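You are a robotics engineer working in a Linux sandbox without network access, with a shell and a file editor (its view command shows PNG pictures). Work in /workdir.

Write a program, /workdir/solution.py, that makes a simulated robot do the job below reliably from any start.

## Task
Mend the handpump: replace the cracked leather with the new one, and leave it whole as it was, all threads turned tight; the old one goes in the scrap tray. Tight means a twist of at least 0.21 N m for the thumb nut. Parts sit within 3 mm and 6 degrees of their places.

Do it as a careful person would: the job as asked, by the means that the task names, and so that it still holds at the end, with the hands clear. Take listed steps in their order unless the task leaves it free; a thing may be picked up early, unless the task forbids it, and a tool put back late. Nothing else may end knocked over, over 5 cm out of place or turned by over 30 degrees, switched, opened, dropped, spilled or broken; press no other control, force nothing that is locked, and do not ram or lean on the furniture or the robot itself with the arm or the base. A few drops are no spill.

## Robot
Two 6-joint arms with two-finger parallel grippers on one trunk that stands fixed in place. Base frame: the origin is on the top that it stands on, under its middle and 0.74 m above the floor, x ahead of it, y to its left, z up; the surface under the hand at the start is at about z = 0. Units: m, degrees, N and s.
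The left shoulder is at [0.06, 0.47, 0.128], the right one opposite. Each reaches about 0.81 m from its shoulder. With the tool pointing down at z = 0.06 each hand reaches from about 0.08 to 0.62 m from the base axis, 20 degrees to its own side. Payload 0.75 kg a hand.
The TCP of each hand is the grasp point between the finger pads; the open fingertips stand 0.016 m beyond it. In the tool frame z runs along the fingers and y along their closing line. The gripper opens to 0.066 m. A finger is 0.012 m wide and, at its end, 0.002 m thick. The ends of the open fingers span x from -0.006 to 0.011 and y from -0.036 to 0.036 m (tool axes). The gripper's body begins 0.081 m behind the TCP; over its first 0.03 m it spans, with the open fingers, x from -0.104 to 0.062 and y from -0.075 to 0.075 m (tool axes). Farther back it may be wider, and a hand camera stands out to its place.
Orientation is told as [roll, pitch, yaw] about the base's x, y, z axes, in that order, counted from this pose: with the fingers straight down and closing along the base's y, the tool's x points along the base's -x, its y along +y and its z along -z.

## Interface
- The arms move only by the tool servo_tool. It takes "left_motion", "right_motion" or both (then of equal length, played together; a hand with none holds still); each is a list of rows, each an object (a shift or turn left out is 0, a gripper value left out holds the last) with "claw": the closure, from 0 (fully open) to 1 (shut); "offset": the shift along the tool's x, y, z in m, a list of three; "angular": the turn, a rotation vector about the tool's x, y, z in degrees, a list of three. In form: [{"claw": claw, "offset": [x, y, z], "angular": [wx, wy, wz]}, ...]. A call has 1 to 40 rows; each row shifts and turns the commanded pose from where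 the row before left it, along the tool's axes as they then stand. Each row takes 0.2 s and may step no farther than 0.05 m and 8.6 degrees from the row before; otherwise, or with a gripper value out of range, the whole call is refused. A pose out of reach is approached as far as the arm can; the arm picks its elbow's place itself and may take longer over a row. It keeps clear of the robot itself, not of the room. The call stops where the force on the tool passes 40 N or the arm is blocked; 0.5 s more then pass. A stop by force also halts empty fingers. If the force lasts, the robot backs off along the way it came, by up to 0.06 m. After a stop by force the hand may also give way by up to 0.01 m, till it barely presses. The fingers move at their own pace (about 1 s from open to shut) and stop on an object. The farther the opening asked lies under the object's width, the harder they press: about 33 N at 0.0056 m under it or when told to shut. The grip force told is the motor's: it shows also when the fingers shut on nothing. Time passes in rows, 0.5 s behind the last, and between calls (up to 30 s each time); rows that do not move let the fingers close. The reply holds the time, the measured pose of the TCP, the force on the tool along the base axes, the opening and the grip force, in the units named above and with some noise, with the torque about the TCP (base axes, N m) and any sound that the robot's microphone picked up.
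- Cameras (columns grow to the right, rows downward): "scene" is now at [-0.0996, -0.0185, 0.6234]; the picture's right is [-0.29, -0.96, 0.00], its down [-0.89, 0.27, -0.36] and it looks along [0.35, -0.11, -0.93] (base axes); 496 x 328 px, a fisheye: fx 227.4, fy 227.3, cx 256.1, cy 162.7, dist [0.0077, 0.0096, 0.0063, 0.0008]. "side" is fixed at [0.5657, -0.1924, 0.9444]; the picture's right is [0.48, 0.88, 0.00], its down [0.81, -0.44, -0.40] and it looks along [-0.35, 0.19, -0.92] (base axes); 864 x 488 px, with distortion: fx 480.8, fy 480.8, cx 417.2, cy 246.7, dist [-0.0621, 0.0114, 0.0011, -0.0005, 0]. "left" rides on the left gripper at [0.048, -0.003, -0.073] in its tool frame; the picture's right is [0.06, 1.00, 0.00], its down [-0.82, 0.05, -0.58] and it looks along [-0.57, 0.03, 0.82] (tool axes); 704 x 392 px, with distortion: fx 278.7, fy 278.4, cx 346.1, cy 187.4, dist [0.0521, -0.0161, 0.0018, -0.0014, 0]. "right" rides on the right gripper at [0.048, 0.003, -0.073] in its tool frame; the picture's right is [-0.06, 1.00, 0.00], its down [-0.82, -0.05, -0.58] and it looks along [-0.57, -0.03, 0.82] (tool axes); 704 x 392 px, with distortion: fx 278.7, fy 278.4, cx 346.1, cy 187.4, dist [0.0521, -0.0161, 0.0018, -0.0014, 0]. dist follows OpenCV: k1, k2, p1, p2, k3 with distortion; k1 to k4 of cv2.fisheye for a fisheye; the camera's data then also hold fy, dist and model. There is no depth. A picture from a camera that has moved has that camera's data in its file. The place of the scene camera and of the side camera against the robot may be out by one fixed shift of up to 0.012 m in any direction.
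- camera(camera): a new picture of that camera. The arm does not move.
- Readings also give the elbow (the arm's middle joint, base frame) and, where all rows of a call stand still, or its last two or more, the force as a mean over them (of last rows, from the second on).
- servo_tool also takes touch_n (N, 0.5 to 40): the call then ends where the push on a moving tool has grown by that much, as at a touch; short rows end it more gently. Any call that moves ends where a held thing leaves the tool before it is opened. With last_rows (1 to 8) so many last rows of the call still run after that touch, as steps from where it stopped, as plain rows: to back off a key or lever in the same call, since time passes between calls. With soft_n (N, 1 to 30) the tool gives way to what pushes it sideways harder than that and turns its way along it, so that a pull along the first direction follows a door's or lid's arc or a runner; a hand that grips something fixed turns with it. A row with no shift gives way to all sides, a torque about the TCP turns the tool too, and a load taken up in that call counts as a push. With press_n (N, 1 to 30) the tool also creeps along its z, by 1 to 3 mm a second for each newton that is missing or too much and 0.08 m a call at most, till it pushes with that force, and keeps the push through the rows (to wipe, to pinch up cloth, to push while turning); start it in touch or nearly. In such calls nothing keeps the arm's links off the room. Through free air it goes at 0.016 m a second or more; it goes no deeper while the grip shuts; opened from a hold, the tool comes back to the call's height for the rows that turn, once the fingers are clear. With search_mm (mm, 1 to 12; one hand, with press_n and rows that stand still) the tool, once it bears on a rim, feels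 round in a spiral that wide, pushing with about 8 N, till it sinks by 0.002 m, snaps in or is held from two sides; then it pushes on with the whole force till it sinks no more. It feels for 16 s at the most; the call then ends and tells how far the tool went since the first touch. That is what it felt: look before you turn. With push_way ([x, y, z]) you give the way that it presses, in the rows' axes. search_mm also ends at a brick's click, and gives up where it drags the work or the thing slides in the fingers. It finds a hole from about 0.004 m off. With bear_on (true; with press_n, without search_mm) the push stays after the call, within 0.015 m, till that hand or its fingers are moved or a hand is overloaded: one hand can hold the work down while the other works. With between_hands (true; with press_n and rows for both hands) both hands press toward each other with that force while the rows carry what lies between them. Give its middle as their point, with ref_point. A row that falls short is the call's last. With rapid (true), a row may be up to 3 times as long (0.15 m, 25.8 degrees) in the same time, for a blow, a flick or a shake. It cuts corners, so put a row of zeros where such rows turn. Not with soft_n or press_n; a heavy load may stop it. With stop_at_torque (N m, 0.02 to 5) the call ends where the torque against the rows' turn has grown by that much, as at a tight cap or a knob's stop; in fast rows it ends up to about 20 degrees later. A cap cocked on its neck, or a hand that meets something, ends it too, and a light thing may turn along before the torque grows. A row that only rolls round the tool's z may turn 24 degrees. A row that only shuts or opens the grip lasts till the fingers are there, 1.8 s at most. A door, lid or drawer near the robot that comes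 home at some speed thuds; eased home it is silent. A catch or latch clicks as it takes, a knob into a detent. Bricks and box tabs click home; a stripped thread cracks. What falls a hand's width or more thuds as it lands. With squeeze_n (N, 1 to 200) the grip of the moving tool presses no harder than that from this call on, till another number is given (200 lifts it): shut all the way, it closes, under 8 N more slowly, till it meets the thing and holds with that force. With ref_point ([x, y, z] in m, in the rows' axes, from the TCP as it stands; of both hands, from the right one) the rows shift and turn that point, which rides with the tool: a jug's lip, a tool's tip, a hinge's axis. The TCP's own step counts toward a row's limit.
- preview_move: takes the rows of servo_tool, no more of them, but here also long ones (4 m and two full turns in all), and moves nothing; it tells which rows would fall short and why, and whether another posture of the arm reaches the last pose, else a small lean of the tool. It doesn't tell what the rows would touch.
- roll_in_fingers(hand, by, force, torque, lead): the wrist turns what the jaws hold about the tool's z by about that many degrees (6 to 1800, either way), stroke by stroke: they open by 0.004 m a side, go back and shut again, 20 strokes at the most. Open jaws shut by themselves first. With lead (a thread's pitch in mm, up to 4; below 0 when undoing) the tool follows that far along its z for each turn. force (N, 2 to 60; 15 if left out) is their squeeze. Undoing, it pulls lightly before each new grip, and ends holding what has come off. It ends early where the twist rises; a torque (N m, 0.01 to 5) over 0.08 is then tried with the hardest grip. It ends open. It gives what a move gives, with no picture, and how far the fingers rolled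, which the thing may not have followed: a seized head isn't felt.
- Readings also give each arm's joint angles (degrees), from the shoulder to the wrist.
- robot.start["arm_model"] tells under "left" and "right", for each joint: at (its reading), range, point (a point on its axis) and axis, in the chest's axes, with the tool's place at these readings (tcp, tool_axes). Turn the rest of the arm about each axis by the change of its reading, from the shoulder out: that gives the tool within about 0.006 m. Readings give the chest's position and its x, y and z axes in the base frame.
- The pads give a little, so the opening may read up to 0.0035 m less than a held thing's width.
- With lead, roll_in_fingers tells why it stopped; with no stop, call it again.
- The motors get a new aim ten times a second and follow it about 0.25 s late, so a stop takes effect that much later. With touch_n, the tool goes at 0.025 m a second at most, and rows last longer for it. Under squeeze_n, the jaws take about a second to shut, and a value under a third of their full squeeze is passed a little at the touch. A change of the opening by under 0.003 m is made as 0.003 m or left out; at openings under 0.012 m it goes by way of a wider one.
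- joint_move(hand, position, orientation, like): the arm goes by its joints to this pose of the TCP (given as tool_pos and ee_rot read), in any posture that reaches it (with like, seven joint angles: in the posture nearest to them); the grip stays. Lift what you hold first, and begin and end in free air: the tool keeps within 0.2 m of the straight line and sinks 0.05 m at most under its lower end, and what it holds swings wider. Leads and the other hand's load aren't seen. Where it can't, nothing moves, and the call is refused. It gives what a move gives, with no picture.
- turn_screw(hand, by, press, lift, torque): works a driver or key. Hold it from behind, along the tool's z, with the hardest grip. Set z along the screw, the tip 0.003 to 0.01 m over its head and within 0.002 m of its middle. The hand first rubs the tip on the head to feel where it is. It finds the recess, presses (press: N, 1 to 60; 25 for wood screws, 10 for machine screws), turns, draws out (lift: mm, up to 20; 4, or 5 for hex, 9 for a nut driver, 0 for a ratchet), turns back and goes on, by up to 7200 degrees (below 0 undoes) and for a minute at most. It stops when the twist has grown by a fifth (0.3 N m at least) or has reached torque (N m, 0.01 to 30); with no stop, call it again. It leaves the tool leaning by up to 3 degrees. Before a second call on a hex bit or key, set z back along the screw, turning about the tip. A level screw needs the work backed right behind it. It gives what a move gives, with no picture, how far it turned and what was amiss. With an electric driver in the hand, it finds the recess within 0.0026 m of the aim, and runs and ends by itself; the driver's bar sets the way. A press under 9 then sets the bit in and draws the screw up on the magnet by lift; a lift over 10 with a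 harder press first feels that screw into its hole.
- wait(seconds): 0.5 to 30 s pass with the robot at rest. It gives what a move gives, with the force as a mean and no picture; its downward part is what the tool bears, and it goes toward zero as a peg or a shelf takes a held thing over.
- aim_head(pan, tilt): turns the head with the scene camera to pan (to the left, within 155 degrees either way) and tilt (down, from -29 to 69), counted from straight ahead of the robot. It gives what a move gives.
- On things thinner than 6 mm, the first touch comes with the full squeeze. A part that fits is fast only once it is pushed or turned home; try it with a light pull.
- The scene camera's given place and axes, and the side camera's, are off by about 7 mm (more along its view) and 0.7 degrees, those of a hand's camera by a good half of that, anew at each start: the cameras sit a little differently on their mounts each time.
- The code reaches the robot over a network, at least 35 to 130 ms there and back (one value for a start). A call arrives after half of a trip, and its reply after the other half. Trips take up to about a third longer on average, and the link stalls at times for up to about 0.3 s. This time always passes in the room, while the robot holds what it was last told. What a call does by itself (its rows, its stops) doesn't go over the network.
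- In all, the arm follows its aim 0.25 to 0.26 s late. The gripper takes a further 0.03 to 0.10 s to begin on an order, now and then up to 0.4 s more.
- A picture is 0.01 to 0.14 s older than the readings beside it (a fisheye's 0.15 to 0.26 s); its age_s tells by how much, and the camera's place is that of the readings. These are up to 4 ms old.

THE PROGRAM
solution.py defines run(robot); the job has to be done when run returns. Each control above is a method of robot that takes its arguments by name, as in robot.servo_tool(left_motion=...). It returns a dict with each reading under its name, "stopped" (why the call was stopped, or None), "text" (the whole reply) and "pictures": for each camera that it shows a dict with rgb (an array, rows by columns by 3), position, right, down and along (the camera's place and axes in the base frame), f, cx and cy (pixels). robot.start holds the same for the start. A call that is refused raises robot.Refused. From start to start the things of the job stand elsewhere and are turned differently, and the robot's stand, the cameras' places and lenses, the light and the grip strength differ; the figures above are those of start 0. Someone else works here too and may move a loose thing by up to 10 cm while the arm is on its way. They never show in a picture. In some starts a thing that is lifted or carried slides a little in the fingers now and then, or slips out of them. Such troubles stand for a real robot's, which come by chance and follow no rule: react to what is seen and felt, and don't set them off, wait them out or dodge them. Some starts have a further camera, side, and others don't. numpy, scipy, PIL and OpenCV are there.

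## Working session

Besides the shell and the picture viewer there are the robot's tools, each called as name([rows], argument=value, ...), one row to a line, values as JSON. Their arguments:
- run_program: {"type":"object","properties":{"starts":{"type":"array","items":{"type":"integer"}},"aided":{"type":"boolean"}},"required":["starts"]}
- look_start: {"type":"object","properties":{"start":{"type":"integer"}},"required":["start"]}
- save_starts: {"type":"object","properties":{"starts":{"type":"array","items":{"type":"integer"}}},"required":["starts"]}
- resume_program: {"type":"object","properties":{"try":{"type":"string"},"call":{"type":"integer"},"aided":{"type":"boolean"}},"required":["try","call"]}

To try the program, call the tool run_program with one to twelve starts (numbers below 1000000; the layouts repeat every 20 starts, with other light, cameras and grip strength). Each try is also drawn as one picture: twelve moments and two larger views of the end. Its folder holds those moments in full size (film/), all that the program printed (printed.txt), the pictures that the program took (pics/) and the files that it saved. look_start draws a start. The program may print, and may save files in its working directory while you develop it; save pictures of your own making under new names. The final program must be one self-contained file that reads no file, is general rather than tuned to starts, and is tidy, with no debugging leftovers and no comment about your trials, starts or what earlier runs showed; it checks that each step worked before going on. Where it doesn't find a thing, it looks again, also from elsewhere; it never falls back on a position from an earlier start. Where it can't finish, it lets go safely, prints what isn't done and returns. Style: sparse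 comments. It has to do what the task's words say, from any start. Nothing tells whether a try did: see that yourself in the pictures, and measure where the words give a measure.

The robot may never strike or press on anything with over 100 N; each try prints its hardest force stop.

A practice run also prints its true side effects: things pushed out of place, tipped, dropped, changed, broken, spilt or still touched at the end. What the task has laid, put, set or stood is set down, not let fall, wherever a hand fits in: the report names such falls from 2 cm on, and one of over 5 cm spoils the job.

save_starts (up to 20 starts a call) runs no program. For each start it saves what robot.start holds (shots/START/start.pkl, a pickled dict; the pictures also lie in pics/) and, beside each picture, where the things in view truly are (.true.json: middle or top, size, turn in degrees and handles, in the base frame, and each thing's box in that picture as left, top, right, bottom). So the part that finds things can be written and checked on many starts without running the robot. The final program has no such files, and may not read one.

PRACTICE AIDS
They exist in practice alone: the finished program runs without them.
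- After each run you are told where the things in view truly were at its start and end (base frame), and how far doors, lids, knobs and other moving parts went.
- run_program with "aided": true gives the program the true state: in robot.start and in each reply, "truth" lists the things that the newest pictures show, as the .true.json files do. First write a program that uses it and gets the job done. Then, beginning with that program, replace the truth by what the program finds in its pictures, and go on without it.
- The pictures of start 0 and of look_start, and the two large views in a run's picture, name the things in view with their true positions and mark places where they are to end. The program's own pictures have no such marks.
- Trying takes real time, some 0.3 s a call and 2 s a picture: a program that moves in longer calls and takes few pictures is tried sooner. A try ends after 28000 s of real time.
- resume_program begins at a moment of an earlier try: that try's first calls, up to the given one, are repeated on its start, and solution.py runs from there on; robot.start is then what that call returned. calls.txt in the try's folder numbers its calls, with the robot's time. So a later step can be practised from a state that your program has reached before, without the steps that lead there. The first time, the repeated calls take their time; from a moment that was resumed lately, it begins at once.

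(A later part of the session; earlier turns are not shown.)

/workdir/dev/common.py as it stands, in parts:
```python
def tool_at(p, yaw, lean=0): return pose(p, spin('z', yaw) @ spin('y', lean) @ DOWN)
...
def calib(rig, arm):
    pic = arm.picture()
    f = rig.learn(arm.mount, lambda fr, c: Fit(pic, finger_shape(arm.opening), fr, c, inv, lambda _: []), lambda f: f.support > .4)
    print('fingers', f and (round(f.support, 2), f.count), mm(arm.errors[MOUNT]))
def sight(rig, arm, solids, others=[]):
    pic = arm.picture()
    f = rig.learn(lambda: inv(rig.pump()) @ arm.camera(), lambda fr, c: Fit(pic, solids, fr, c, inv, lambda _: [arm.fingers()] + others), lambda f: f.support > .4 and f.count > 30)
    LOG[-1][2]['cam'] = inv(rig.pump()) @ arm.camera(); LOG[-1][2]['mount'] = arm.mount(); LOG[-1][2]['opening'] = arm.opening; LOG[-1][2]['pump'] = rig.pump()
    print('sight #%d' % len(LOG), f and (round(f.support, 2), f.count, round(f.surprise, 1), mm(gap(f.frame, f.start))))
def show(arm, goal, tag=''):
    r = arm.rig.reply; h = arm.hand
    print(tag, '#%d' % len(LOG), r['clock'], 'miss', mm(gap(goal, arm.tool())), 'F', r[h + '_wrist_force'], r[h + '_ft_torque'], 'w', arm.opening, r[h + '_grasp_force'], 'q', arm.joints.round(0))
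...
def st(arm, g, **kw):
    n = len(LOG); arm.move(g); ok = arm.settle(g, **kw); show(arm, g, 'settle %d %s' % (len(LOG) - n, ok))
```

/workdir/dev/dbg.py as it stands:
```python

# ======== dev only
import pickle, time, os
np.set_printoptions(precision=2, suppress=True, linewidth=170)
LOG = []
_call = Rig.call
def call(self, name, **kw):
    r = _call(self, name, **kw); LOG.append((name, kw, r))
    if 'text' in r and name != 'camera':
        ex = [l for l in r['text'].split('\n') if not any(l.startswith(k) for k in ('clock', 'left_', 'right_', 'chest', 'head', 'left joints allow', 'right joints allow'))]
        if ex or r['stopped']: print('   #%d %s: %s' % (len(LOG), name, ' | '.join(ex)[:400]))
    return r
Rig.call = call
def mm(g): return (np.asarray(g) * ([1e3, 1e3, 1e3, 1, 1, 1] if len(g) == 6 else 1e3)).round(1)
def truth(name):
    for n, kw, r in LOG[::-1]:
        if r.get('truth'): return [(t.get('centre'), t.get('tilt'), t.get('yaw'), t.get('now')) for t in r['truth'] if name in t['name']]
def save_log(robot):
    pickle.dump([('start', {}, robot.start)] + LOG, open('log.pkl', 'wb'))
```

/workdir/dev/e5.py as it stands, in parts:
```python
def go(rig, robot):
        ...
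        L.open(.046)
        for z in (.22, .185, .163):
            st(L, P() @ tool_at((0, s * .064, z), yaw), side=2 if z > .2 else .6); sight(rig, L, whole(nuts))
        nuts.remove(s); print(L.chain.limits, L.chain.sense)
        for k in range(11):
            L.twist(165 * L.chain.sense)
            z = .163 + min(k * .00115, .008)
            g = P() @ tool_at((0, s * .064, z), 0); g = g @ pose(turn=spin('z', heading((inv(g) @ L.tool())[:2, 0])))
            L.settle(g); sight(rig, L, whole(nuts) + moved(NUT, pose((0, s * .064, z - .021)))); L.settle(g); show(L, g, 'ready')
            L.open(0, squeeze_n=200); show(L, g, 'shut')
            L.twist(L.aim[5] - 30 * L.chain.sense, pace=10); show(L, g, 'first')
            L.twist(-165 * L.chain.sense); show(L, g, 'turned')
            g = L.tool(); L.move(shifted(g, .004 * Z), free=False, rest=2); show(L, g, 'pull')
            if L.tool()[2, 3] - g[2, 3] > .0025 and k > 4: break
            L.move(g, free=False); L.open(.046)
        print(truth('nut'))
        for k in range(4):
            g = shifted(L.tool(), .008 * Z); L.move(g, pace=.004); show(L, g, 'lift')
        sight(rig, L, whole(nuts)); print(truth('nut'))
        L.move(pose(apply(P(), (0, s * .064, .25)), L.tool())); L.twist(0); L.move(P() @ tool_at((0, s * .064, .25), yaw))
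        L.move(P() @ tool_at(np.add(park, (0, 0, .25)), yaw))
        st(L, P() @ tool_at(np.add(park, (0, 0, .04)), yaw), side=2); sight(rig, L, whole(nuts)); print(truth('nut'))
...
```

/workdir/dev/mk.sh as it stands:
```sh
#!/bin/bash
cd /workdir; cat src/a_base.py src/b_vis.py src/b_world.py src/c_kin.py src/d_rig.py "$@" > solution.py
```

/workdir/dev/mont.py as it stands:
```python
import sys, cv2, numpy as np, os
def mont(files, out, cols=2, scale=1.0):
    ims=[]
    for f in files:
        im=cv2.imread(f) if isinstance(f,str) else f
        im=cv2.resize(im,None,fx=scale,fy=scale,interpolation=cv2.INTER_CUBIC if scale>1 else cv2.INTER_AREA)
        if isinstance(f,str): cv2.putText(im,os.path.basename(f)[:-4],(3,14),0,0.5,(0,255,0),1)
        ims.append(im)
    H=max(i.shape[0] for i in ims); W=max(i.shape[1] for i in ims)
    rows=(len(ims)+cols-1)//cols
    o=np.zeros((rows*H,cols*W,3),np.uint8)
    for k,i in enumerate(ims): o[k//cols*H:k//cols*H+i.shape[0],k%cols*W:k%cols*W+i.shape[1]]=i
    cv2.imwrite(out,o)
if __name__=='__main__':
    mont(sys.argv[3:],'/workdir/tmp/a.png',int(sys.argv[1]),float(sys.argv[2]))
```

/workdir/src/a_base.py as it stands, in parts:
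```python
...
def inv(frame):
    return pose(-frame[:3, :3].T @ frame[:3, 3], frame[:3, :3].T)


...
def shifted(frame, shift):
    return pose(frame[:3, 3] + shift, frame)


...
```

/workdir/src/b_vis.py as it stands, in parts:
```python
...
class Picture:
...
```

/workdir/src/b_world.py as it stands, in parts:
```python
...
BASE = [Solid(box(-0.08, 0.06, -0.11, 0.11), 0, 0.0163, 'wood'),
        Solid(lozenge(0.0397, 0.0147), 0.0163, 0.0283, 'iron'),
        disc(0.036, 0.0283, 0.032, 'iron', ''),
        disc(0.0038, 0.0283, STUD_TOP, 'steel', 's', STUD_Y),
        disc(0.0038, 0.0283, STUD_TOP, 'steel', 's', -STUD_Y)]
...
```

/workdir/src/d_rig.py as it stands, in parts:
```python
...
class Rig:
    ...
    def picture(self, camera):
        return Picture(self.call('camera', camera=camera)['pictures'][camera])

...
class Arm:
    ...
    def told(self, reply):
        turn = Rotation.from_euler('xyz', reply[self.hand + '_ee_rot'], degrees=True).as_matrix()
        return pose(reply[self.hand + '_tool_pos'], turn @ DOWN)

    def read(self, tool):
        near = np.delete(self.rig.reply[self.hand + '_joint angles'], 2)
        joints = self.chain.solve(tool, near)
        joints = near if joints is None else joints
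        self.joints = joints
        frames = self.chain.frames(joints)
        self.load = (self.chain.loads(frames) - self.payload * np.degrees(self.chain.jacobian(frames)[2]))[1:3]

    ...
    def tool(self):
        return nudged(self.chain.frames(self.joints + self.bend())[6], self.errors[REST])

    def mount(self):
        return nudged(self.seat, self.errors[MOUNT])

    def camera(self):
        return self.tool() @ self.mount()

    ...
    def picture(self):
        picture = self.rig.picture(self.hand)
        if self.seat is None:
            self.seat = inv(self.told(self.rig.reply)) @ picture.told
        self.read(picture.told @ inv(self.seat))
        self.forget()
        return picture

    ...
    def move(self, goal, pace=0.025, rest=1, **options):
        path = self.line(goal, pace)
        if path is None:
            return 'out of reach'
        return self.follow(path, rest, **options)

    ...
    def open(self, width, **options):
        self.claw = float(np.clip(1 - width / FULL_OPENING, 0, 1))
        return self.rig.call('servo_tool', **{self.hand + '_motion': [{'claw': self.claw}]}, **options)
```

run_program(starts=[1], aided=true)

```text
start 1: the program ran to its end; ended at 451 s after 329 calls; force stops 0; side effects: lift pump barrel plunger is still touched; picture: runs/007_start1/film.png
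truly, at the start (base frame, m): new leather middle [0.278, -0.088, 0.023], turned -93.0 degrees; pump barrel middle [0.254, 0.1, 0.09], turned -90.0 degrees; thumb nut middle [0.275, 0.164, 0.15], turned -90.0 degrees; thumb nut middle [0.275, 0.036, 0.15], turned -90.0 degrees; lift pump scrap top [0.145, -0.215, 0.004], turned -68.0 degrees; pump plunger middle [0.275, 0.1, 0.117], slid to -0.0 (shut 0.0, open 0.04); peg board middle [0.278, -0.088, 0.012], turned -93.0 degrees; handpump leaflet middle [0.452, -0.259, 0.133], turned -97.0 degrees; scrap tray middle [0.145, -0.215, 0.013], turned -68.0 degrees
truly, at the end (base frame, m): new leather middle [0.278, -0.088, 0.023], turned -93.0 degrees; valve weight middle [0.275, 0.1, 0.059], turned -90.0 degrees; pump barrel middle [0.284, 0.38, 0.229], turned -90.0 degrees; thumb nut middle [0.276, 0.299, 0.008], turned 172.0 degrees; thumb nut middle [0.345, 0.299, 0.008], turned -97.0 degrees; cracked leather middle [0.275, 0.1, 0.045], turned -90.0 degrees; lift pump scrap top [0.145, -0.215, 0.004], turned -68.0 degrees; pump plunger middle [0.306, 0.381, 0.257], slid to 0.0006 (shut 0.0, open 0.04); peg board middle [0.278, -0.088, 0.012], turned -93.0 degrees; scrap tray middle [0.145, -0.215, 0.013], turned -68.0 degrees; handpump leaflet middle [0.452, -0.259, 0.133], turned -97.0 degrees
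truly, parts that move: pump plunger slides from 0 (shut) to 40 (open) mm: -0 at the start, -0 to 0.6 on the way, 0.6 at the end
88. 61.]
lift #299 416.8 miss [ 0.5  0.6 -2.3 -0.  -0.   0.1] F [-2.2, 4.0, -8.7] [-0.15, -0.14, 0.01] w 0.017 32.8 q [61. 13. 75.  0. 91. 61.]
lift #300 418.2 miss [ 0.3  0.6  1.7  0.1 -0.   0.1] F [-2.8, 5.0, -8.3] [-0.2, -0.1, 0.03] w 0.017 33.2 q [61. 13. 74.  0. 91. 61.]
sight #301 None
[([0.254, 0.099, 0.136], 0, -90.0, None)] [([0.275, 0.099, 0.163], None, None, 0.0002)]
lift #303 420.2 miss [-0.4  0.5  0.9 -0.1  0.1  0. ] F [-3.7, 6.9, -7.6] [-0.16, -0.07, -0.01] w 0.017 32.7 q [61. 13. 72. -0. 93. 61.]
lift #304 421.8 miss [ 0.4 -0.3  1.9 -0.2 -0.   0.1] F [-3.1, 4.9, -9.1] [-0.19, -0.17, -0.01] w 0.017 33.0 q [61. 14. 70. -0. 95. 61.]
lift #305 423.4 miss [-0.2  0.7 -0.5 -0.1 -0.   0.1] F [-6.0, 9.1, -9.4] [-0.16, -0.18, 0.0] w 0.017 32.9 q [61. 14. 68. -0. 97. 61.]
sight #306 None
[([0.255, 0.099, 0.162], 0, -90.0, None)] [([0.276, 0.099, 0.19], None, None, 0.0002)]
lift #308 425.2 miss [ 0.5 -0.1 -0.4  0.  -0.   0.1] F [-4.0, 4.5, -9.4] [-0.19, -0.17, 0.04] w 0.017 33.2 q [61. 14. 66.  0. 98. 61.]
lift #309 426.6 miss [ 0.7 -0.4  0.2  0.1  0.1  0.1] F [-5.3, 8.7, -10.9] [-0.15, -0.12, 0.01] w 0.017 33.4 q [ 61.  14.  64.  -0. 100.  61.]
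lift #310 428.2 miss [ 0.1  0.5 -1.4  0.1  0.1  0.1] F [-5.4, 9.3, -10.8] [-0.17, -0.14, 0.02] w 0.017 33.3 q [ 61.  15.  62.  -0. 102.  61.]
sight #311 (0.41, 123, 0.7, array([ 0.3,  0. , -0.3,  0. , -0.1, -0. ]))
[([0.255, 0.099, 0.184], 0, -90.0, None)] [([0.276, 0.099, 0.211], None, None, 0.0003)]
lift #313 430.0 miss [-0.   0.4  0.9  0.1  0.2  0.1] F [-5.7, 8.6, -11.4] [-0.18, -0.13, 0.0] w 0.017 32.7 q [ 61.  15.  60.  -0. 103.  61.]
lift #314 431.6 miss [ 0.6  0.2  0.2 -0.4 -0.1  0.1] F [-3.4, 6.0, -10.4] [-0.14, -0.1, -0.02] w 0.017 33.3 q [ 61.  16.  57.   0. 106.  61.]
lift #315 433.2 miss [ 0.6  0.7 -0.7  0.3 -0.1  0.2] F [-4.8, 8.2, -11.6] [-0.21, -0.14, 0.01] w 0.017 33.2 q [ 61.  16.  54.   0. 107.  61.]
sight #316 (0.42, 121, 0.7, array([ 0.3,  0.2, -0.1,  0. , -0. , -0. ]))
[([0.253, 0.099, 0.207], 0, -90.0, None)] [([0.275, 0.099, 0.234], None, None, 0.0004)]
sight #320 (0.86, 65, 0.9, array([ 0.5,  0.7, -0.1,  0.1, -0. ,  0. ]))
sight #323 (0.74, 334, 2.3, array([-4.5,  6.4,  6.5,  0.1, -3.7,  2.5]))
sight #325 (0.84, 287, 0.8, array([-0.3,  0.7,  0.1,  0. ,  0.1, -0. ]))
sight #327 (0.76, 207, 1.2, array([-1.3, -0.7, -0. ,  0. , -0. , -0.1]))
sight #329 (0.68, 159, 0.9, array([-0.7, -0.4, -0.4, -0. ,  0. ,  0.1]))
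[([0.275, 0.1, 0.045], 0, -90.0, None)] [([0.275, 0.1, 0.059], 0, -90.0, None)]
```

```bash
cd /workdir; cat runs/007_start1/printed.txt | cut -c1-200 | grep -v "^sight" | sed -n '3,72p'; ls runs/007_start1/pics/*.png | tail -16 | tr '\n' ' '; python3 - <<'EOF'
import pickle
L=pickle.load(open('runs/007_start1/log.pkl','rb'))
for t in L[-1][2]['truth']: print(t)
EOF
python3 dev/mont.py 2 1.2 $(ls runs/007_start1/pics/*_right.png | tail -4) $(ls runs/007_start1/pics/*_left.png | tail -3 | head -2)
```

```text
settle 2 True #11 16.7 miss [ 0.6  0.3 -0.4  0.2  0.2  0.2] F [-1.0, 1.9, -1.2] [0.16, 0.15, -0.01] w 0.0459 0.1 q [56.  2. 89. -0. 87.  6.]
settle 3 True #15 20.1 miss [ 0.4  0.   1.6 -0.1 -0.2 -0.1] F [4.0, -6.1, 0.8] [0.04, -0.01, 0.03] w 0.0459 0.0 q [56.  3. 95. -0. 80.  6.]
settle 2 True #18 22.4 miss [-0.   0.4  0.9  0.  -0.1 -0.2] F [0.9, -1.2, 1.0] [0.12, 0.1, 0.03] w 0.0459 0.1 q [56.  3. 99. -0. 76.  6.]
[[-175. -104.    2. -175. -105. -175.]
 [ 175.   70.  178.  175.  126.  175.]] -1.0
ready #27 31.5 miss [ 0.4  0.  -0.4  0.2 -0.2 -0.1] F [0.3, 0.3, -0.1] [0.0, -0.09, -0.01] w 0.0459 0.1 q [  56.    3.   98.    0.   76. -164.]
shut #28 32.7 miss [ 0.6  0.2 -0.4  0.3 -0.3 -0.2] F [-2.5, 2.9, -0.3] [-0.35, -0.04, -0.05] w 0.0285 32.6 q [  56.    3.   98.    0.   76. -164.]
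first #29 34.1 miss [  0.6   0.3  -0.4   0.2  -0.3 -30. ] F [1.0, -2.1, 0.4] [0.05, 0.09, -0.04] w 0.0288 33.2 q [  56.    3.   98.    0.   76. -135.]
turned #30 37.7 miss [ 0.3  0.2 -1.3  0.4 -0.2 31.2] F [0.0, -2.6, 5.8] [0.18, -0.11, 0.0] w 0.0285 33.2 q [ 56.   3.  98.   0.  77. 164.]
pull #31 38.9 miss [ 0.1  0.  -0.2  0.  -0.1 -0.3] F [-0.3, -0.1, -18.9] [-0.21, -0.19, 0.01] w 0.0285 33.1 q [ 56.   3.  98.   0.  77. 164.]
ready #41 51.2 miss [-0.1  0.6  0.2  0.3  0.3  0.1] F [0.8, -2.2, 0.7] [-0.03, 0.07, 0.0] w 0.0456 0.0 q [  56.    3.   98.   -0.   76. -164.]
shut #42 52.4 miss [-0.1  0.6  0.2  0.3  0.4  0.1] F [2.4, -4.6, 2.1] [0.2, 0.12, -0.03] w 0.0285 32.8 q [  56.    3.   98.   -0.   76. -164.]
first #43 53.8 miss [ -0.3   0.3   0.1   0.3   0.3 -29.2] F [1.0, -1.4, 1.2] [0.09, -0.15, 0.01] w 0.0285 32.7 q [  56.    3.   98.   -0.   76. -134.]
turned #44 57.5 miss [ 0.2  0.9 -0.8  0.2  0.4 32.2] F [2.1, -3.7, 1.8] [0.2, -0.03, -0.01] w 0.0285 33.2 q [ 56.   3.  98.  -0.  76. 164.]
pull #45 58.7 miss [ 0.1 -0.  -0.2 -0.   0.  -0.2] F [0.6, -0.9, -16.6] [-0.22, -0.2, 0.04] w 0.0285 33.1 q [ 56.   3.  98.  -0.  76. 164.]
ready #51 66.8 miss [ 0.  -0.3  0.6  0.3  0.3  0.1] F [0.5, -0.3, -0.1] [-0.17, -0.15, 0.0] w 0.0465 0.0 q [  56.    3.   98.   -0.   76. -164.]
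shut #52 68.4 miss [0.4 0.5 0.8 0.2 0.4 0.2] F [2.4, -3.7, 1.6] [0.09, 0.15, -0.03] w 0.0288 32.8 q [  56.    3.   98.   -1.   76. -164.]
first #53 69.8 miss [  0.3   0.3   0.8   0.3   0.4 -29.1] F [0.4, -1.5, 0.6] [0.13, -0.09, -0.05] w 0.0288 32.9 q [  56.    3.   98.   -1.   76. -135.]
turned #54 73.4 miss [ 0.5  0.5 -0.2  0.3  0.4 31.6] F [1.2, -0.7, -0.5] [0.07, -0.01, -0.02] w 0.0285 32.9 q [ 56.   3.  98.  -0.  76. 164.]
pull #55 74.6 miss [ 0.1 -0.  -0.2 -0.1 -0.   0. ] F [1.1, -0.6, -14.4] [-0.27, -0.1, 0.0] w 0.0282 33.2 q [ 56.   3.  98.  -0.  76. 164.]
ready #62 83.9 miss [ 0.   0.6  0.2 -0.1  0.1  0.1] F [-2.6, 3.9, -0.5] [0.06, 0.02, 0.0] w 0.0462 0.0 q [  56.    4.   98.   -0.   77. -164.]
shut #63 84.9 miss [ 0.   0.7  0.1 -0.  -0.   0.1] F [-3.9, 4.5, -0.1] [-0.07, -0.1, 0.01] w 0.0285 33.0 q [  56.    4.   98.   -0.   77. -164.]
first #64 86.3 miss [ -0.3   0.5  -0.   -0.2  -0.  -29.6] F [-3.6, 6.1, 3.3] [-0.34, -0.02, -0.05] w 0.0285 32.9 q [  56.    4.   97.   -0.   77. -135.]
turned #65 89.9 miss [ 0.3  1.  -0.8 -0.1 -0.3 31.4] F [-1.8, 1.9, 5.8] [0.05, 0.3, -0.03] w 0.0282 33.0 q [ 56.   4.  97.  -0.  78. 164.]
pull #66 91.1 miss [ 0.3 -0.2 -0.6 -0.2 -0.1  0.2] F [0.7, -1.3, -20.5] [-0.32, -0.17, -0.02] w 0.0282 32.7 q [ 56.   4.  97.  -0.  78. 164.]
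ready #74 101.4 miss [ 0.5 -0.2  0.5 -0.2 -0.3  0.2] F [-0.9, 3.7, -1.6] [-0.15, -0.08, 0.02] w 0.0462 0.0 q [  56.    4.   98.   -0.   78. -165.]
shut #75 102.6 miss [ 0.9 -0.2  1.8 -0.5 -0.4  0.3] F [-2.1, 3.5, 1.2] [-0.29, 0.06, -0.03] w 0.0285 32.7 q [  56.    4.   98.   -0.   78. -165.]
first #76 104.0 miss [  1.1   0.1   1.9  -0.5  -0.3 -28.9] F [0.1, -1.1, 3.2] [0.01, 0.07, -0.06] w 0.0285 33.3 q [  56.    4.   98.   -0.   78. -136.]
turned #77 107.6 miss [ 0.6 -0.1  1.3 -0.2 -0.6 31.2] F [-1.6, 1.0, 2.2] [-0.29, -0.04, -0.04] w 0.0282 33.1 q [ 56.   4.  97.  -0.  78. 164.]
pull #78 108.8 miss [ 0.1 -0.3 -0.8 -0.1 -0.2  0.4] F [0.2, 0.6, -22.1] [-0.27, -0.19, -0.05] w 0.0282 33.3 q [ 56.   4.  97.  -0.  78. 164.]
ready #87 120.2 miss [-0.5 -0.5  1.3 -0.1 -0.2  0. ] F [-0.3, 0.2, -1.2] [0.05, 0.08, -0.01] w 0.0462 0.0 q [  56.    3.   97.   -0.   78. -165.]
shut #88 121.4 miss [ 0.3  0.2  1.4  0.1 -0.4  0. ] F [-3.5, 3.0, 0.8] [-0.08, -0.16, 0.01] w 0.0282 32.9 q [  56.    3.   98.    0.   77. -165.]
first #89 122.8 miss [  0.3   0.2   1.2  -0.   -0.4 -29.2] F [-4.8, 4.1, -4.8] [-0.29, -0.2, -0.08] w 0.0282 32.6 q [  56.    4.   97.    0.   77. -135.]
turned #90 126.4 miss [ 0.2  0.4 -0.   0.2 -0.4 31.7] F [-1.4, -1.3, 0.8] [-0.03, -0.02, -0.01] w 0.0282 32.8 q [ 56.   4.  97.   0.  78. 164.]
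pull #91 127.6 miss [ 0.   0.  -0.2  0.  -0.1  0.1] F [-0.3, -1.4, -17.2] [-0.24, -0.23, 0.04] w 0.0282 33.0 q [ 56.   4.  97.   0.  78. 164.]
ready #97 135.7 miss [-0.5 -0.4 -1.1  0.4 -0.3 -0.1] F [0.7, -0.5, -0.9] [-0.09, -0.08, 0.03] w 0.0462 0.1 q [  55.    3.   97.    0.   78. -164.]
shut #98 137.4 miss [ 0.4  0.5 -0.8  0.2 -0.2 -0.1] F [1.2, -1.7, -0.7] [0.16, -0.05, 0.02] w 0.0282 32.9 q [  56.    3.   97.    0.   78. -164.]
first #99 138.8 miss [  0.3   0.5  -0.9   0.1  -0.1 -29.5] F [-1.4, 2.7, -0.8] [-0.34, -0.08, -0.01] w 0.0282 32.7 q [  56.    3.   97.   -0.   78. -135.]
turned #100 142.4 miss [ 0.8  0.3 -1.6  0.1 -0.1 31.8] F [-0.4, -0.6, -0.9] [0.05, -0.05, 0.01] w 0.0282 33.3 q [ 56.   3.  97.  -0.  78. 164.]
pull #101 143.6 miss [ 0.  -0.  -2.4 -0.  -0.   0. ] F [0.3, 0.8, -4.9] [-0.17, -0.15, -0.04] w 0.0282 33.1 q [ 56.   3.  97.  -0.  78. 164.]
ready #108 152.8 miss [-0.2 -0.3  0.  -0.1 -0.2 -0.3] F [-1.2, 2.3, -3.3] [-0.14, -0.07, -0.02] w 0.0462 0.0 q [  56.    3.   97.   -0.   78. -164.]
shut #109 153.8 miss [ 0.   0.1 -0.3 -0.  -0.2 -0.3] F [-0.8, 1.9, -0.4] [-0.05, 0.01, -0.01] w 0.0285 32.8 q [  56.    3.   97.   -0.   78. -164.]
first #110 155.2 miss [  0.2   0.5  -0.3   0.   -0.3 -29.5] F [-0.8, 0.3, 0.6] [0.1, 0.01, -0.01] w 0.0285 33.3 q [  56.    3.   97.    0.   78. -135.]
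turned #111 158.8 miss [ 0.3  0.  -1.1  0.1 -0.3 31.5] F [-1.1, 2.0, -0.2] [0.05, 0.06, 0.02] w 0.0282 32.9 q [ 56.   3.  97.   0.  78. 164.]
pull #112 160.0 miss [ 0.  -0.1 -2.  -0.1 -0.   0. ] F [0.4, -0.9, -4.7] [-0.15, -0.16, 0.01] w 0.0282 32.9 q [ 56.   3.  96.   0.  79. 164.]
ready #118 168.3 miss [ 0.   0.1 -0.6  0.2 -0.1  0.2] F [0.8, -1.8, 0.5] [0.13, 0.05, -0.02] w 0.0462 0.0 q [  56.    3.   97.   -0.   78. -164.]
shut #119 169.5 miss [ 0.6  0.5 -0.5  0.3 -0.3  0.1] F [0.7, -1.2, -0.2] [0.01, -0.08, 0.01] w 0.0282 32.8 q [  56.    3.   97.    0.   78. -164.]
first #120 170.9 miss [  0.2   0.3  -0.5   0.1  -0.1 -29.4] F [1.7, -0.7, 0.7] [-0.01, 0.0, 0.0] w 0.0282 33.1 q [  56.    3.   97.   -0.   78. -135.]
turned #121 174.5 miss [ 1.1  0.4 -0.7  0.2 -0.1 31.6] F [1.2, -1.9, -0.6] [0.14, 0.06, 0.04] w 0.0282 33.1 q [ 56.   3.  97.  -0.  78. 164.]
pull #122 175.7 miss [-0.3 -0.4 -2.1 -0.1 -0.   0.2] F [-0.1, 0.0, -5.4] [-0.12, -0.15, 0.03] w 0.0282 33.1 q [ 56.   3.  97.  -0.  78. 164.]
ready #128 184.1 miss [-0.5 -0.1  0.7  0.  -0.2 -0.2] F [1.2, -0.8, 0.0] [0.12, 0.04, -0.01] w 0.0462 0.0 q [  56.    3.   97.   -0.   78. -165.]
shut #129 185.1 miss [ 0.   0.2  0.7  0.1 -0.3 -0.2] F [0.5, -1.0, 0.2] [0.11, 0.03, -0.03] w 0.0285 33.4 q [  56.    3.   97.    0.   78. -165.]
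first #130 186.4 miss [ -0.3   0.9   0.8   0.1  -0.1 -29.9] F [2.9, -1.7, 2.2] [-0.03, 0.03, 0.03] w 0.0285 32.2 q [  56.    3.   97.   -0.   78. -135.]
turned #131 190.0 miss [ 0.3  0.5  0.4  0.2 -0.3 31.1] F [1.4, -2.2, 0.1] [0.07, 0.11, -0.01] w 0.0285 33.2 q [ 56.   3.  97.   0.  78. 164.]
pull #132 191.3 miss [-0.3  0.7 -3.8  0.1  0.1  0.2] F [-0.5, -0.8, -4.7] [-0.12, -0.14, -0.02] w 0.0285 33.0 q [ 56.   3.  96.   0.  79. 164.]
[([0.275, 0.164, 0.161], 0, -33.0, None), ([0.275, 0.036, 0.15], 0, -90.0, None)]
lift #133 192.7 miss [ 0.2 -0.2  2.  -0.3 -0.2  0. ] F [0.8, -0.4, -4.0] [-0.17, -0.15, 0.0] w 0.0285 32.7 q [ 56.   3.  95.   0.  80. 164.]
lift #134 194.1 miss [-0.7  0.7  0.8  0.1  0.   0. ] F [0.0, 0.6, -5.0] [-0.14, -0.11, 0.01] w 0.0285 32.7 q [ 56.   3.  94.   0.  81. 164.]
lift #135 195.4 miss [ 0.   0.5  1.  -0.1 -0.   0. ] F [-0.5, 0.6, -4.4] [-0.13, -0.13, 0.02] w 0.0285 33.3 q [ 56.   3.  93.   0.  83. 164.]
lift #136 196.8 miss [-0.4 -0.1  0.3 -0.1 -0.1  0. ] F [-0.5, -0.2, -4.6] [-0.16, -0.13, -0.03] w 0.0285 33.2 q [ 56.   3.  91.   0.  84. 164.]
[([0.276, 0.163, 0.19], 0, -33.0, None), ([0.275, 0.036, 0.15], 0, -90.0, None)]
settle 1 True #142 206.3 miss [-0.1 -1.6  0.2  0.3  0.3  0.3] F [0.0, -0.1, 3.1] [0.13, 0.17, 0.02] w 0.0282 33.3 q [ 39.  -4. 134.  -0.  48. -11.]
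[([0.275, 0.301, 0.026], 2, 172.0, None), ([0.275, 0.036, 0.15], 0, -90.0, None)]
down #144 208.0 miss [-1.1 -0.7  0.5 -0.5 -0.2 -0.3] F [0.4, 1.2, 2.8] [0.14, 0.2, 0.04] w 0.0282 33.0 q [ 39.  -2. 134.  -1.  47. -10.]
down #145 209.4 miss [-1.1  0.3 -0.4 -0.4 -0.2 -0.3] F [2.1, 0.0, 3.3] [0.14, 0.18, 0.03] w 0.0282 33.8 q [ 39.  -2. 135.  -1.  46. -10.]
down #146 210.8 miss [-1.7  1.  -0.7 -0.  -0.4 -0.2] F [0.8, -1.1, 3.5] [0.16, 0.11, -0.02] w 0.0282 33.3 q [ 39.  -1. 135.   0.  45. -11.]
down #147 212.2 miss [-2.1  1.1 -3.9 -0.2  0.  -0.1] F [-3.7, 2.2, 15.4] [0.17, 0.19, -0.06] w 0.0282 33.0 q [ 39.  -1. 135.  -0.  45. -10.]
[([0.276, 0.299, 0.008], 0, 172.0, None), ([0.275, 0.036, 0.15], 0, -90.0, None)]
settle 4 True #156 225.2 miss [ 0.1  0.  -1.4 -0.1  0.3 -0.1] F [5.9, -10.2, 3.1] [0.2, 0.08, -0.01] w 0.0462 0.1 q [65. 27. 54. -0. 98. 15.]
settle 6 True #163 231.7 miss [-0.2  0.6 -0.   0.2  0.1 -0.2] F [2.7, -5.1, 0.9] [0.0, 0.0, -0.01] w 0.0462 0.2 q [64. 25. 63. -0. 90. 15.]
runs/007_start1/pics/336_left.png runs/007_start1/pics/337_side.png runs/007_start1/pics/341_left.png runs/007_start1/pics/342_side.png runs/007_start1/pics/347_left.png runs/007_start1/pics/348_side.png runs/007_start1/pics/352_left.png runs/007_start1/pics/353_side.png runs/007_start1/pics/357_left.png runs/007_start1/pics/358_side.png runs/007_start1/pics/361_left.png runs/007_start1/pics/362_side.png runs/007_start1/pics/365_right.png runs/007_start1/pics/367_right.png runs/007_start1/pics/369_right.png runs/007_start1/pics/371_right.png {'name': 'new leather', 'centre': [0.278, -0.088, 0.023], 'size': [0.044, 0.044, 0.005], 'yaw': -93.0, 'tilt': 0, 'foot_top_z': [0.02, 0.025]}
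{'name': 'valve weight', 'centre': [0.275, 0.1, 0.059], 'size': [0.032, 0.032, 0.024], 'yaw': -90.0, 'tilt': 0, 'foot_top_z': [0.047, 0.071]}
{'name': 'pump barrel', 'centre': [0.284, 0.38, 0.229], 'size': [0.158, 0.105, 0.12], 'yaw': -90.0, 'tilt': 1, 'foot_top_z': [0.168, 0.291]}
{'name': 'thumb nut', 'centre': [0.276, 0.299, 0.008], 'size': [0.03, 0.03, 0.016], 'yaw': 172.0, 'tilt': 0, 'foot_top_z': [0.0, 0.016]}
{'name': 'thumb nut', 'centre': [0.345, 0.299, 0.008], 'size': [0.03, 0.03, 0.016], 'yaw': -97.0, 'tilt': 0, 'foot_top_z': [0.0, 0.016]}
{'name': 'cracked leather', 'centre': [0.275, 0.1, 0.045], 'size': [0.044, 0.044, 0.005], 'yaw': -90.0, 'tilt': 0, 'foot_top_z': [0.042, 0.047]}
{'name': 'lift pump scrap', 'top': [0.145, -0.215, 0.004], 'size': [0.104, 0.084], 'yaw': -68.0}
{'name': 'pump plunger', 'centre': [0.306, 0.381, 0.257], 'handles': [[0.305, 0.382, 0.31]], 'moves': 'slides', 'axis': [-0.01, 0.02, 1.0], 'now': 0.0006, 'shut_open': [0.0, 0.04]}
{'name': 'peg board', 'centre': [0.278, -0.088, 0.012], 'size': [0.06, 0.056, 0.024], 'yaw': -93.0, 'tilt': 0, 'foot_top_z': [0.0, 0.024]}
{'name': 'scrap tray', 'centre': [0.145, -0.215, 0.013], 'size': [0.11, 0.09, 0.026], 'yaw': -68.0, 'tilt': 0, 'foot_top_z': [0.0, 0.026]}
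{'name': 'handpump leaflet', 'centre': [0.452, -0.259, 0.133], 'size': [0.42, 0.193, 0.265], 'yaw': -97.0, 'tilt': 0, 'foot_top_z': [0.0, 0.265]}
```

View /workdir/tmp/a.png

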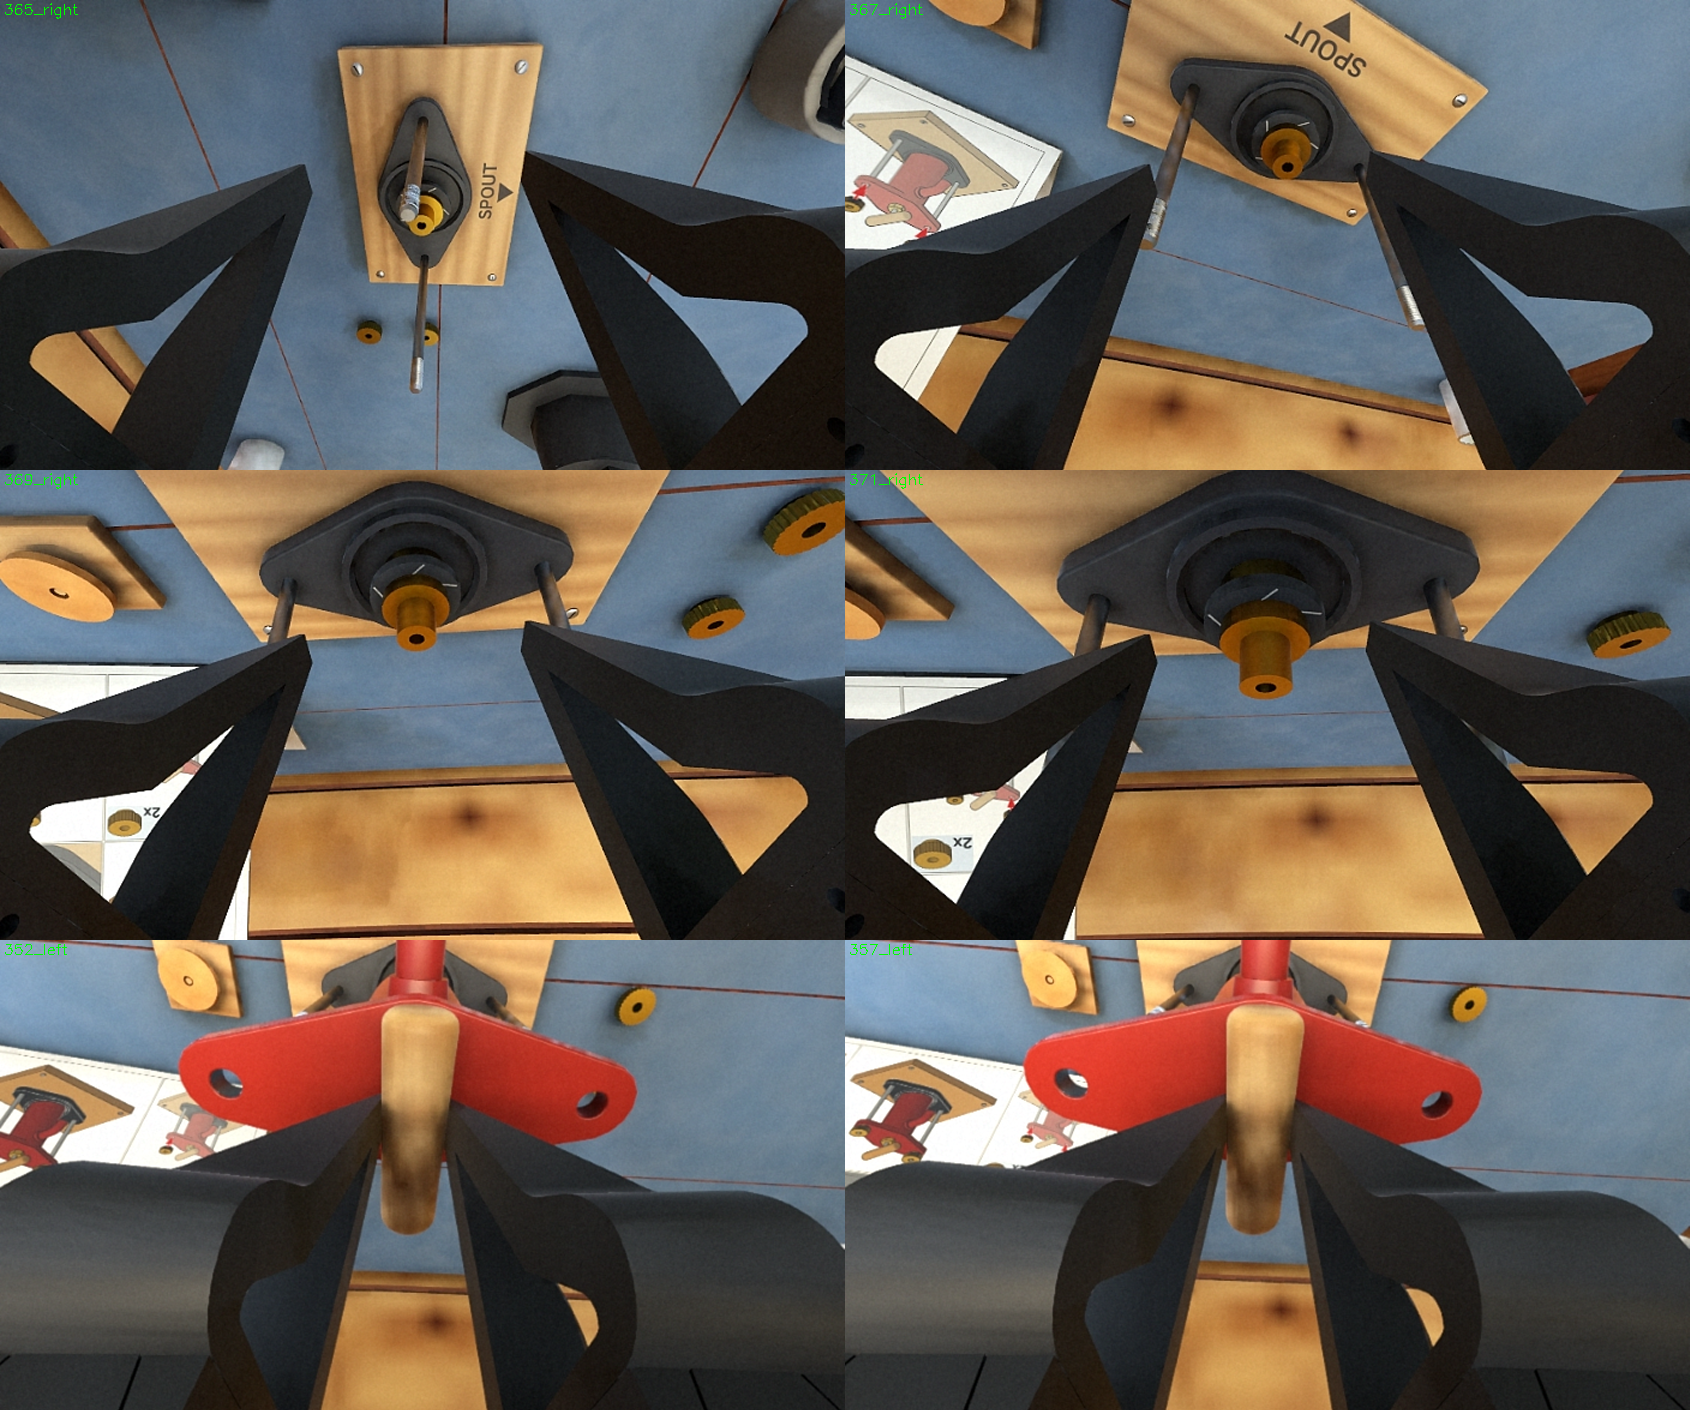

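```bash
cd /workdir; cat > dev/e6.py <<'EOF'
def lower(L, g, n=6, step=.003):
    for k in range(1, n + 1):
        h = shifted(g, -k * step * Z); L.move(h, rest=2, free=False); show(L, h, 'down')
        if L.tool()[2, 3] - h[2, 3] > .0025 and L.rig.reply[L.hand + '_wrist_force'][2] > 8: break
def go(rig, robot):
    L, R = rig.arms['left'], rig.arms['right']
    rig.state[:2] = .275, .1
    P = rig.pump
    R.seat = inv(R.told(robot.start)) @ Picture(robot.start['pictures']['right']).told
    calib(rig, R)
    sight(rig, R, BASE)
    for p, yaw, lean in (((-.04, 0, .12), 0, -25), ((-.06, -.04, .2), 30, -10), ((0, -.1, .22), 90, 0)):
        R.move(P() @ tool_at(p, yaw, lean), rest=3); sight(rig, R, BASE)
    R.move(tool_at((.25, -.4, .33), 0))
    L.move(tool_at((.305, .38, .32), 0), pace=.005); L.picture()
    L.move(tool_at((.36, .39, .165), 0), pace=.01); L.picture()
    lower(L, L.tool(), 10); L.open(.04); L.picture(); L.move(shifted(L.tool(), .06 * Z)); print(truth('barrel'))
    L.open(.066); calib(rig, L)
    for p, yaw in (((.33, .36, .24), 0), ((.33, .42, .22), -60), ((.36, .3, .22), 70)):
        L.move(tool_at(p, yaw), rest=3); L.picture(); LOG[-1][2]['cam'] = L.camera(); LOG[-1][2]['mount'] = L.mount(); LOG[-1][2]['opening'] = L.opening
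    print(truth('barrel'))
    L.move(tool_at((.3, .25, .26), 0))
    for p, yaw in (((0, .1, .24), -90), ((-.03, .03, .22), -30)):
        L.move(P() @ tool_at(p, yaw), rest=3); sight(rig, L, BASE)
    for name, z0, w, park in (('weight', .0745, .032, (-.07, .2, .0)), ('crack', .0575, .056, (.13, .15, 0))):
        L.open(w)
        for z in (.2, .15, .12, .1, z0):
            st(L, P() @ tool_at((0, 0, z), -55), side=1.5 if z > .1 else .6); sight(rig, L, BASE)
        st(L, P() @ tool_at((0, 0, z), -55)); rig.picture('side')
        L.open(0, squeeze_n=20); g = L.tool(); show(L, g, 'shut'); sight(rig, L, BASE)
        for k in range(1, 7):
            h = shifted(g, k * .006 * Z); L.move(h, pace=.003, rest=2); show(L, h, 'lift')
            if k % 2 == 0: sight(rig, L, BASE); print(truth(name))
        L.move(P() @ tool_at((0, 0, .22), -55), pace=.015); sight(rig, L, BASE)
        L.move(P() @ tool_at(np.add(park, (0, 0, .22)), -55))
        st(L, P() @ tool_at(np.add(park, (0, 0, z0 - .035)), -55), side=2); sight(rig, L, BASE)
        lower(L, L.tool()); L.open(w); sight(rig, L, BASE); L.move(shifted(L.tool(), .04 * Z)); sight(rig, L, BASE); print(truth(name))
        L.move(P() @ tool_at(np.add(park, (0, 0, .22)), -55)); L.open(.066)
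        for p, yaw, lean in (((0, 0, .22), -55, 0), ((0, 0, .13), -55, 0), ((0, 0, .09), -55, 0), ((0, 0, .2), -55, 0), ((-.06, 0, .2), 0, 0), ((-.06, 0, .1), 0, 0), ((-.06, 0, .07), 0, 15), ((-.06, 0, .2), 0, 0)):
            L.move(P() @ tool_at(p, yaw, -lean), rest=3); sight(rig, L, BASE)
    pickle.dump(rig.state, open('state.pkl', 'wb'))
EOF
dev/mk.sh dev/dbg.py dev/common.py dev/e6.py; tail -5 runs/007_start1/calls.txt
```

```text
325 446.4 s camera
326 448.8 s servo_tool
327 448.9 s camera
328 450.7 s servo_tool
329 450.8 s camera
```

```bash
cd /workdir; python3 - <<'EOF'
s=open('dev/e6.py').read()
a=s.index("def go(rig"); b=s.index("    for p, yaw, lean in (((-.04, 0, .12)")
s=s[:a]+"go0 = go\ndef go(rig, robot):\n    go0(rig, robot)\n    L, R = rig.arms['left'], rig.arms['right']\n    P = rig.pump\n"+s[b:]
open('dev/e6.py','w').write(s)
s=open('dev/e5.py').read()
s=s.replace("> .0025 and k > 4","> .0015 and k > 4").replace("show(L, g, 'ready')","").replace("; show(L, g, 'shut')","").replace("; show(L, g, 'first')","").replace("; show(L, g, 'turned')","")
open('dev/e5.py','w').write(s)
EOF
dev/mk.sh dev/dbg.py dev/common.py dev/e5.py dev/e6.py
```

```text
(no output)
```

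run_program(starts=[1], aided=true)

```text
start 1: the program ran to its end; ended at 591 s after 456 calls; force stops 0; side effects: none; picture: runs/008_start1/film.png
truly, at the start (base frame, m): new leather middle [0.278, -0.088, 0.023], turned -93.0 degrees; pump barrel middle [0.254, 0.1, 0.09], turned -90.0 degrees; thumb nut middle [0.275, 0.164, 0.15], turned -90.0 degrees; thumb nut middle [0.275, 0.036, 0.15], turned -90.0 degrees; lift pump scrap top [0.145, -0.215, 0.004], turned -68.0 degrees; pump plunger middle [0.275, 0.1, 0.117], slid to -0.0 (shut 0.0, open 0.04); peg board middle [0.278, -0.088, 0.012], turned -93.0 degrees; handpump leaflet middle [0.452, -0.259, 0.133], turned -97.0 degrees; scrap tray middle [0.145, -0.215, 0.013], turned -68.0 degrees
truly, at the end (base frame, m): new leather middle [0.278, -0.088, 0.023], turned -93.0 degrees; valve weight middle [0.205, 0.299, 0.012], turned -78.0 degrees; pump barrel middle [0.346, 0.388, 0.06], turned -90.0 degrees; thumb nut middle [0.273, 0.301, 0.008], turned -99.0 degrees; thumb nut middle [0.345, 0.299, 0.008], turned -96.0 degrees; cracked leather middle [0.403, 0.248, 0.003], turned -89.0 degrees; lift pump scrap top [0.145, -0.215, 0.004], turned -68.0 degrees; peg board middle [0.278, -0.088, 0.012], turned -93.0 degrees; pump plunger middle [0.367, 0.388, 0.087], slid to 0.0002 (shut 0.0, open 0.04); handpump leaflet middle [0.452, -0.259, 0.133], turned -97.0 degrees; scrap tray middle [0.145, -0.215, 0.013], turned -68.0 degrees
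truly, parts that move: pump plunger slides from 0 (shut) to 40 (open) mm: -0 at the start, -0 to 1 on the way, 0.2 at the end
  0.2  1.9 -0.4 -0.1 -0. ] F [0.1, 0.1, -4.9] [-0.16, -0.07, 0.01] w 0.0428 18.9 q [61. 20. 96. -0. 63.  6.]
lift #418 544.5 miss [ 0.1 -0.4  1.2 -0.2  0.  -0. ] F [1.1, -0.3, -4.6] [-0.2, -0.07, 0.0] w 0.0428 19.3 q [61. 19. 96. -0. 64.  6.]
sight #419 (0.75, 142, 0.5, array([-0.1, -0.2, -0.2, -0. ,  0. ,  0. ]))
[([0.275, 0.1, 0.056], 0, -90.0, None)]
lift #420 546.3 miss [ 0.5 -0.2  1.6 -0.1 -0.1 -0. ] F [0.4, -0.3, -4.9] [-0.17, -0.15, 0.0] w 0.0428 19.0 q [61. 18. 95. -0. 65.  6.]
lift #421 547.9 miss [-0.2 -0.1 -0.  -0.1 -0.1  0.1] F [-0.6, 0.8, -4.2] [-0.16, -0.15, 0.0] w 0.0428 19.3 q [61. 18. 94. -0. 66.  5.]
sight #422 (0.73, 144, 0.6, array([ 0.3, -0.2, -0. , -0. ,  0. ,  0. ]))
[([0.275, 0.1, 0.069], 0, -90.0, None)]
lift #423 549.6 miss [-0.2 -0.2 -0.4  0.4  0.1  0.1] F [0.3, -0.7, -3.9] [-0.21, -0.06, 0.02] w 0.0428 19.3 q [61. 17. 94. -0. 66.  5.]
lift #424 551.0 miss [ 1.5 -0.6 -0.3 -0.1  0.   0.1] F [0.6, -1.1, -4.7] [-0.2, -0.08, 0.0] w 0.0428 19.1 q [61. 17. 94. -0. 68.  6.]
sight #425 (0.69, 150, 0.5, array([-0. ,  0.3, -0.1, -0. ,  0. ,  0. ]))
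[([0.274, 0.101, 0.081], 0, -90.0, None)]
sight #427 (0.49, 108, 0.5, array([ 0.2, -0.2,  0.2, -0. , -0. , -0. ]))
settle 2 True #430 560.0 miss [ 0.2  1.3  0.   0.2 -0.5 -0.1] F [-0.8, -0.6, -0.6] [-0.13, -0.15, -0.04] w 0.0428 19.2 q [ 33.  20. 104.   0.  54. -22.]
sight #431 None
down #432 561.4 miss [ 0.2 -0.1  1.5  0.1 -0.3 -0.3] F [1.3, -1.6, 2.6] [0.13, 0.12, -0.02] w 0.0428 18.9 q [ 33.  20. 105.   1.  54. -22.]
down #433 562.6 miss [ 0.   0.5 -0.3  0.3 -0.2 -0.3] F [0.8, -1.1, 10.9] [0.33, 0.05, -0.01] w 0.0428 19.1 q [ 33.  20. 105.   1.  53. -22.]
down #434 563.8 miss [-0.   0.5 -3.2  0.2 -0.1 -0.3] F [-1.2, 0.8, 12.8] [0.28, -0.05, 0.12] w 0.0428 19.0 q [ 33.  20. 105.   0.  53. -22.]
sight #436 None
sight #438 (0.58, 31, 0.4, array([ 0.2,  0.3, -0.2,  0. , -0. , -0. ]))
[([0.403, 0.248, 0.003], 0, -89.0, None)]
sight #442 (0.82, 198, 0.4, array([ 0.1, -0.1,  0.1, -0. , -0. , -0. ]))
sight #444 (0.8, 217, 0.7, array([-0.1, -0.2, -0.5, -0. ,  0. , -0. ]))
sight #446 (0.83, 222, 0.4, array([-0.2, -0.1, -0.2, -0. , -0. , -0. ]))
sight #448 (0.8, 203, 0.5, array([ 0.4,  0.2,  0. , -0. ,  0. , -0. ]))
sight #450 (0.75, 326, 0.5, array([-0.1,  0.2,  0.1,  0. ,  0.1,  0. ]))
sight #452 (0.76, 249, 0.6, array([-0.3,  0.2,  0.1,  0.1,  0. , -0. ]))
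sight #454 (0.64, 187, 0.9, array([-0.1, -0.1,  0.2, -0. ,  0.1,  0. ]))
sight #456 (0.77, 324, 0.3, array([ 0.1,  0. ,  0.1,  0. ,  0. , -0. ]))
```

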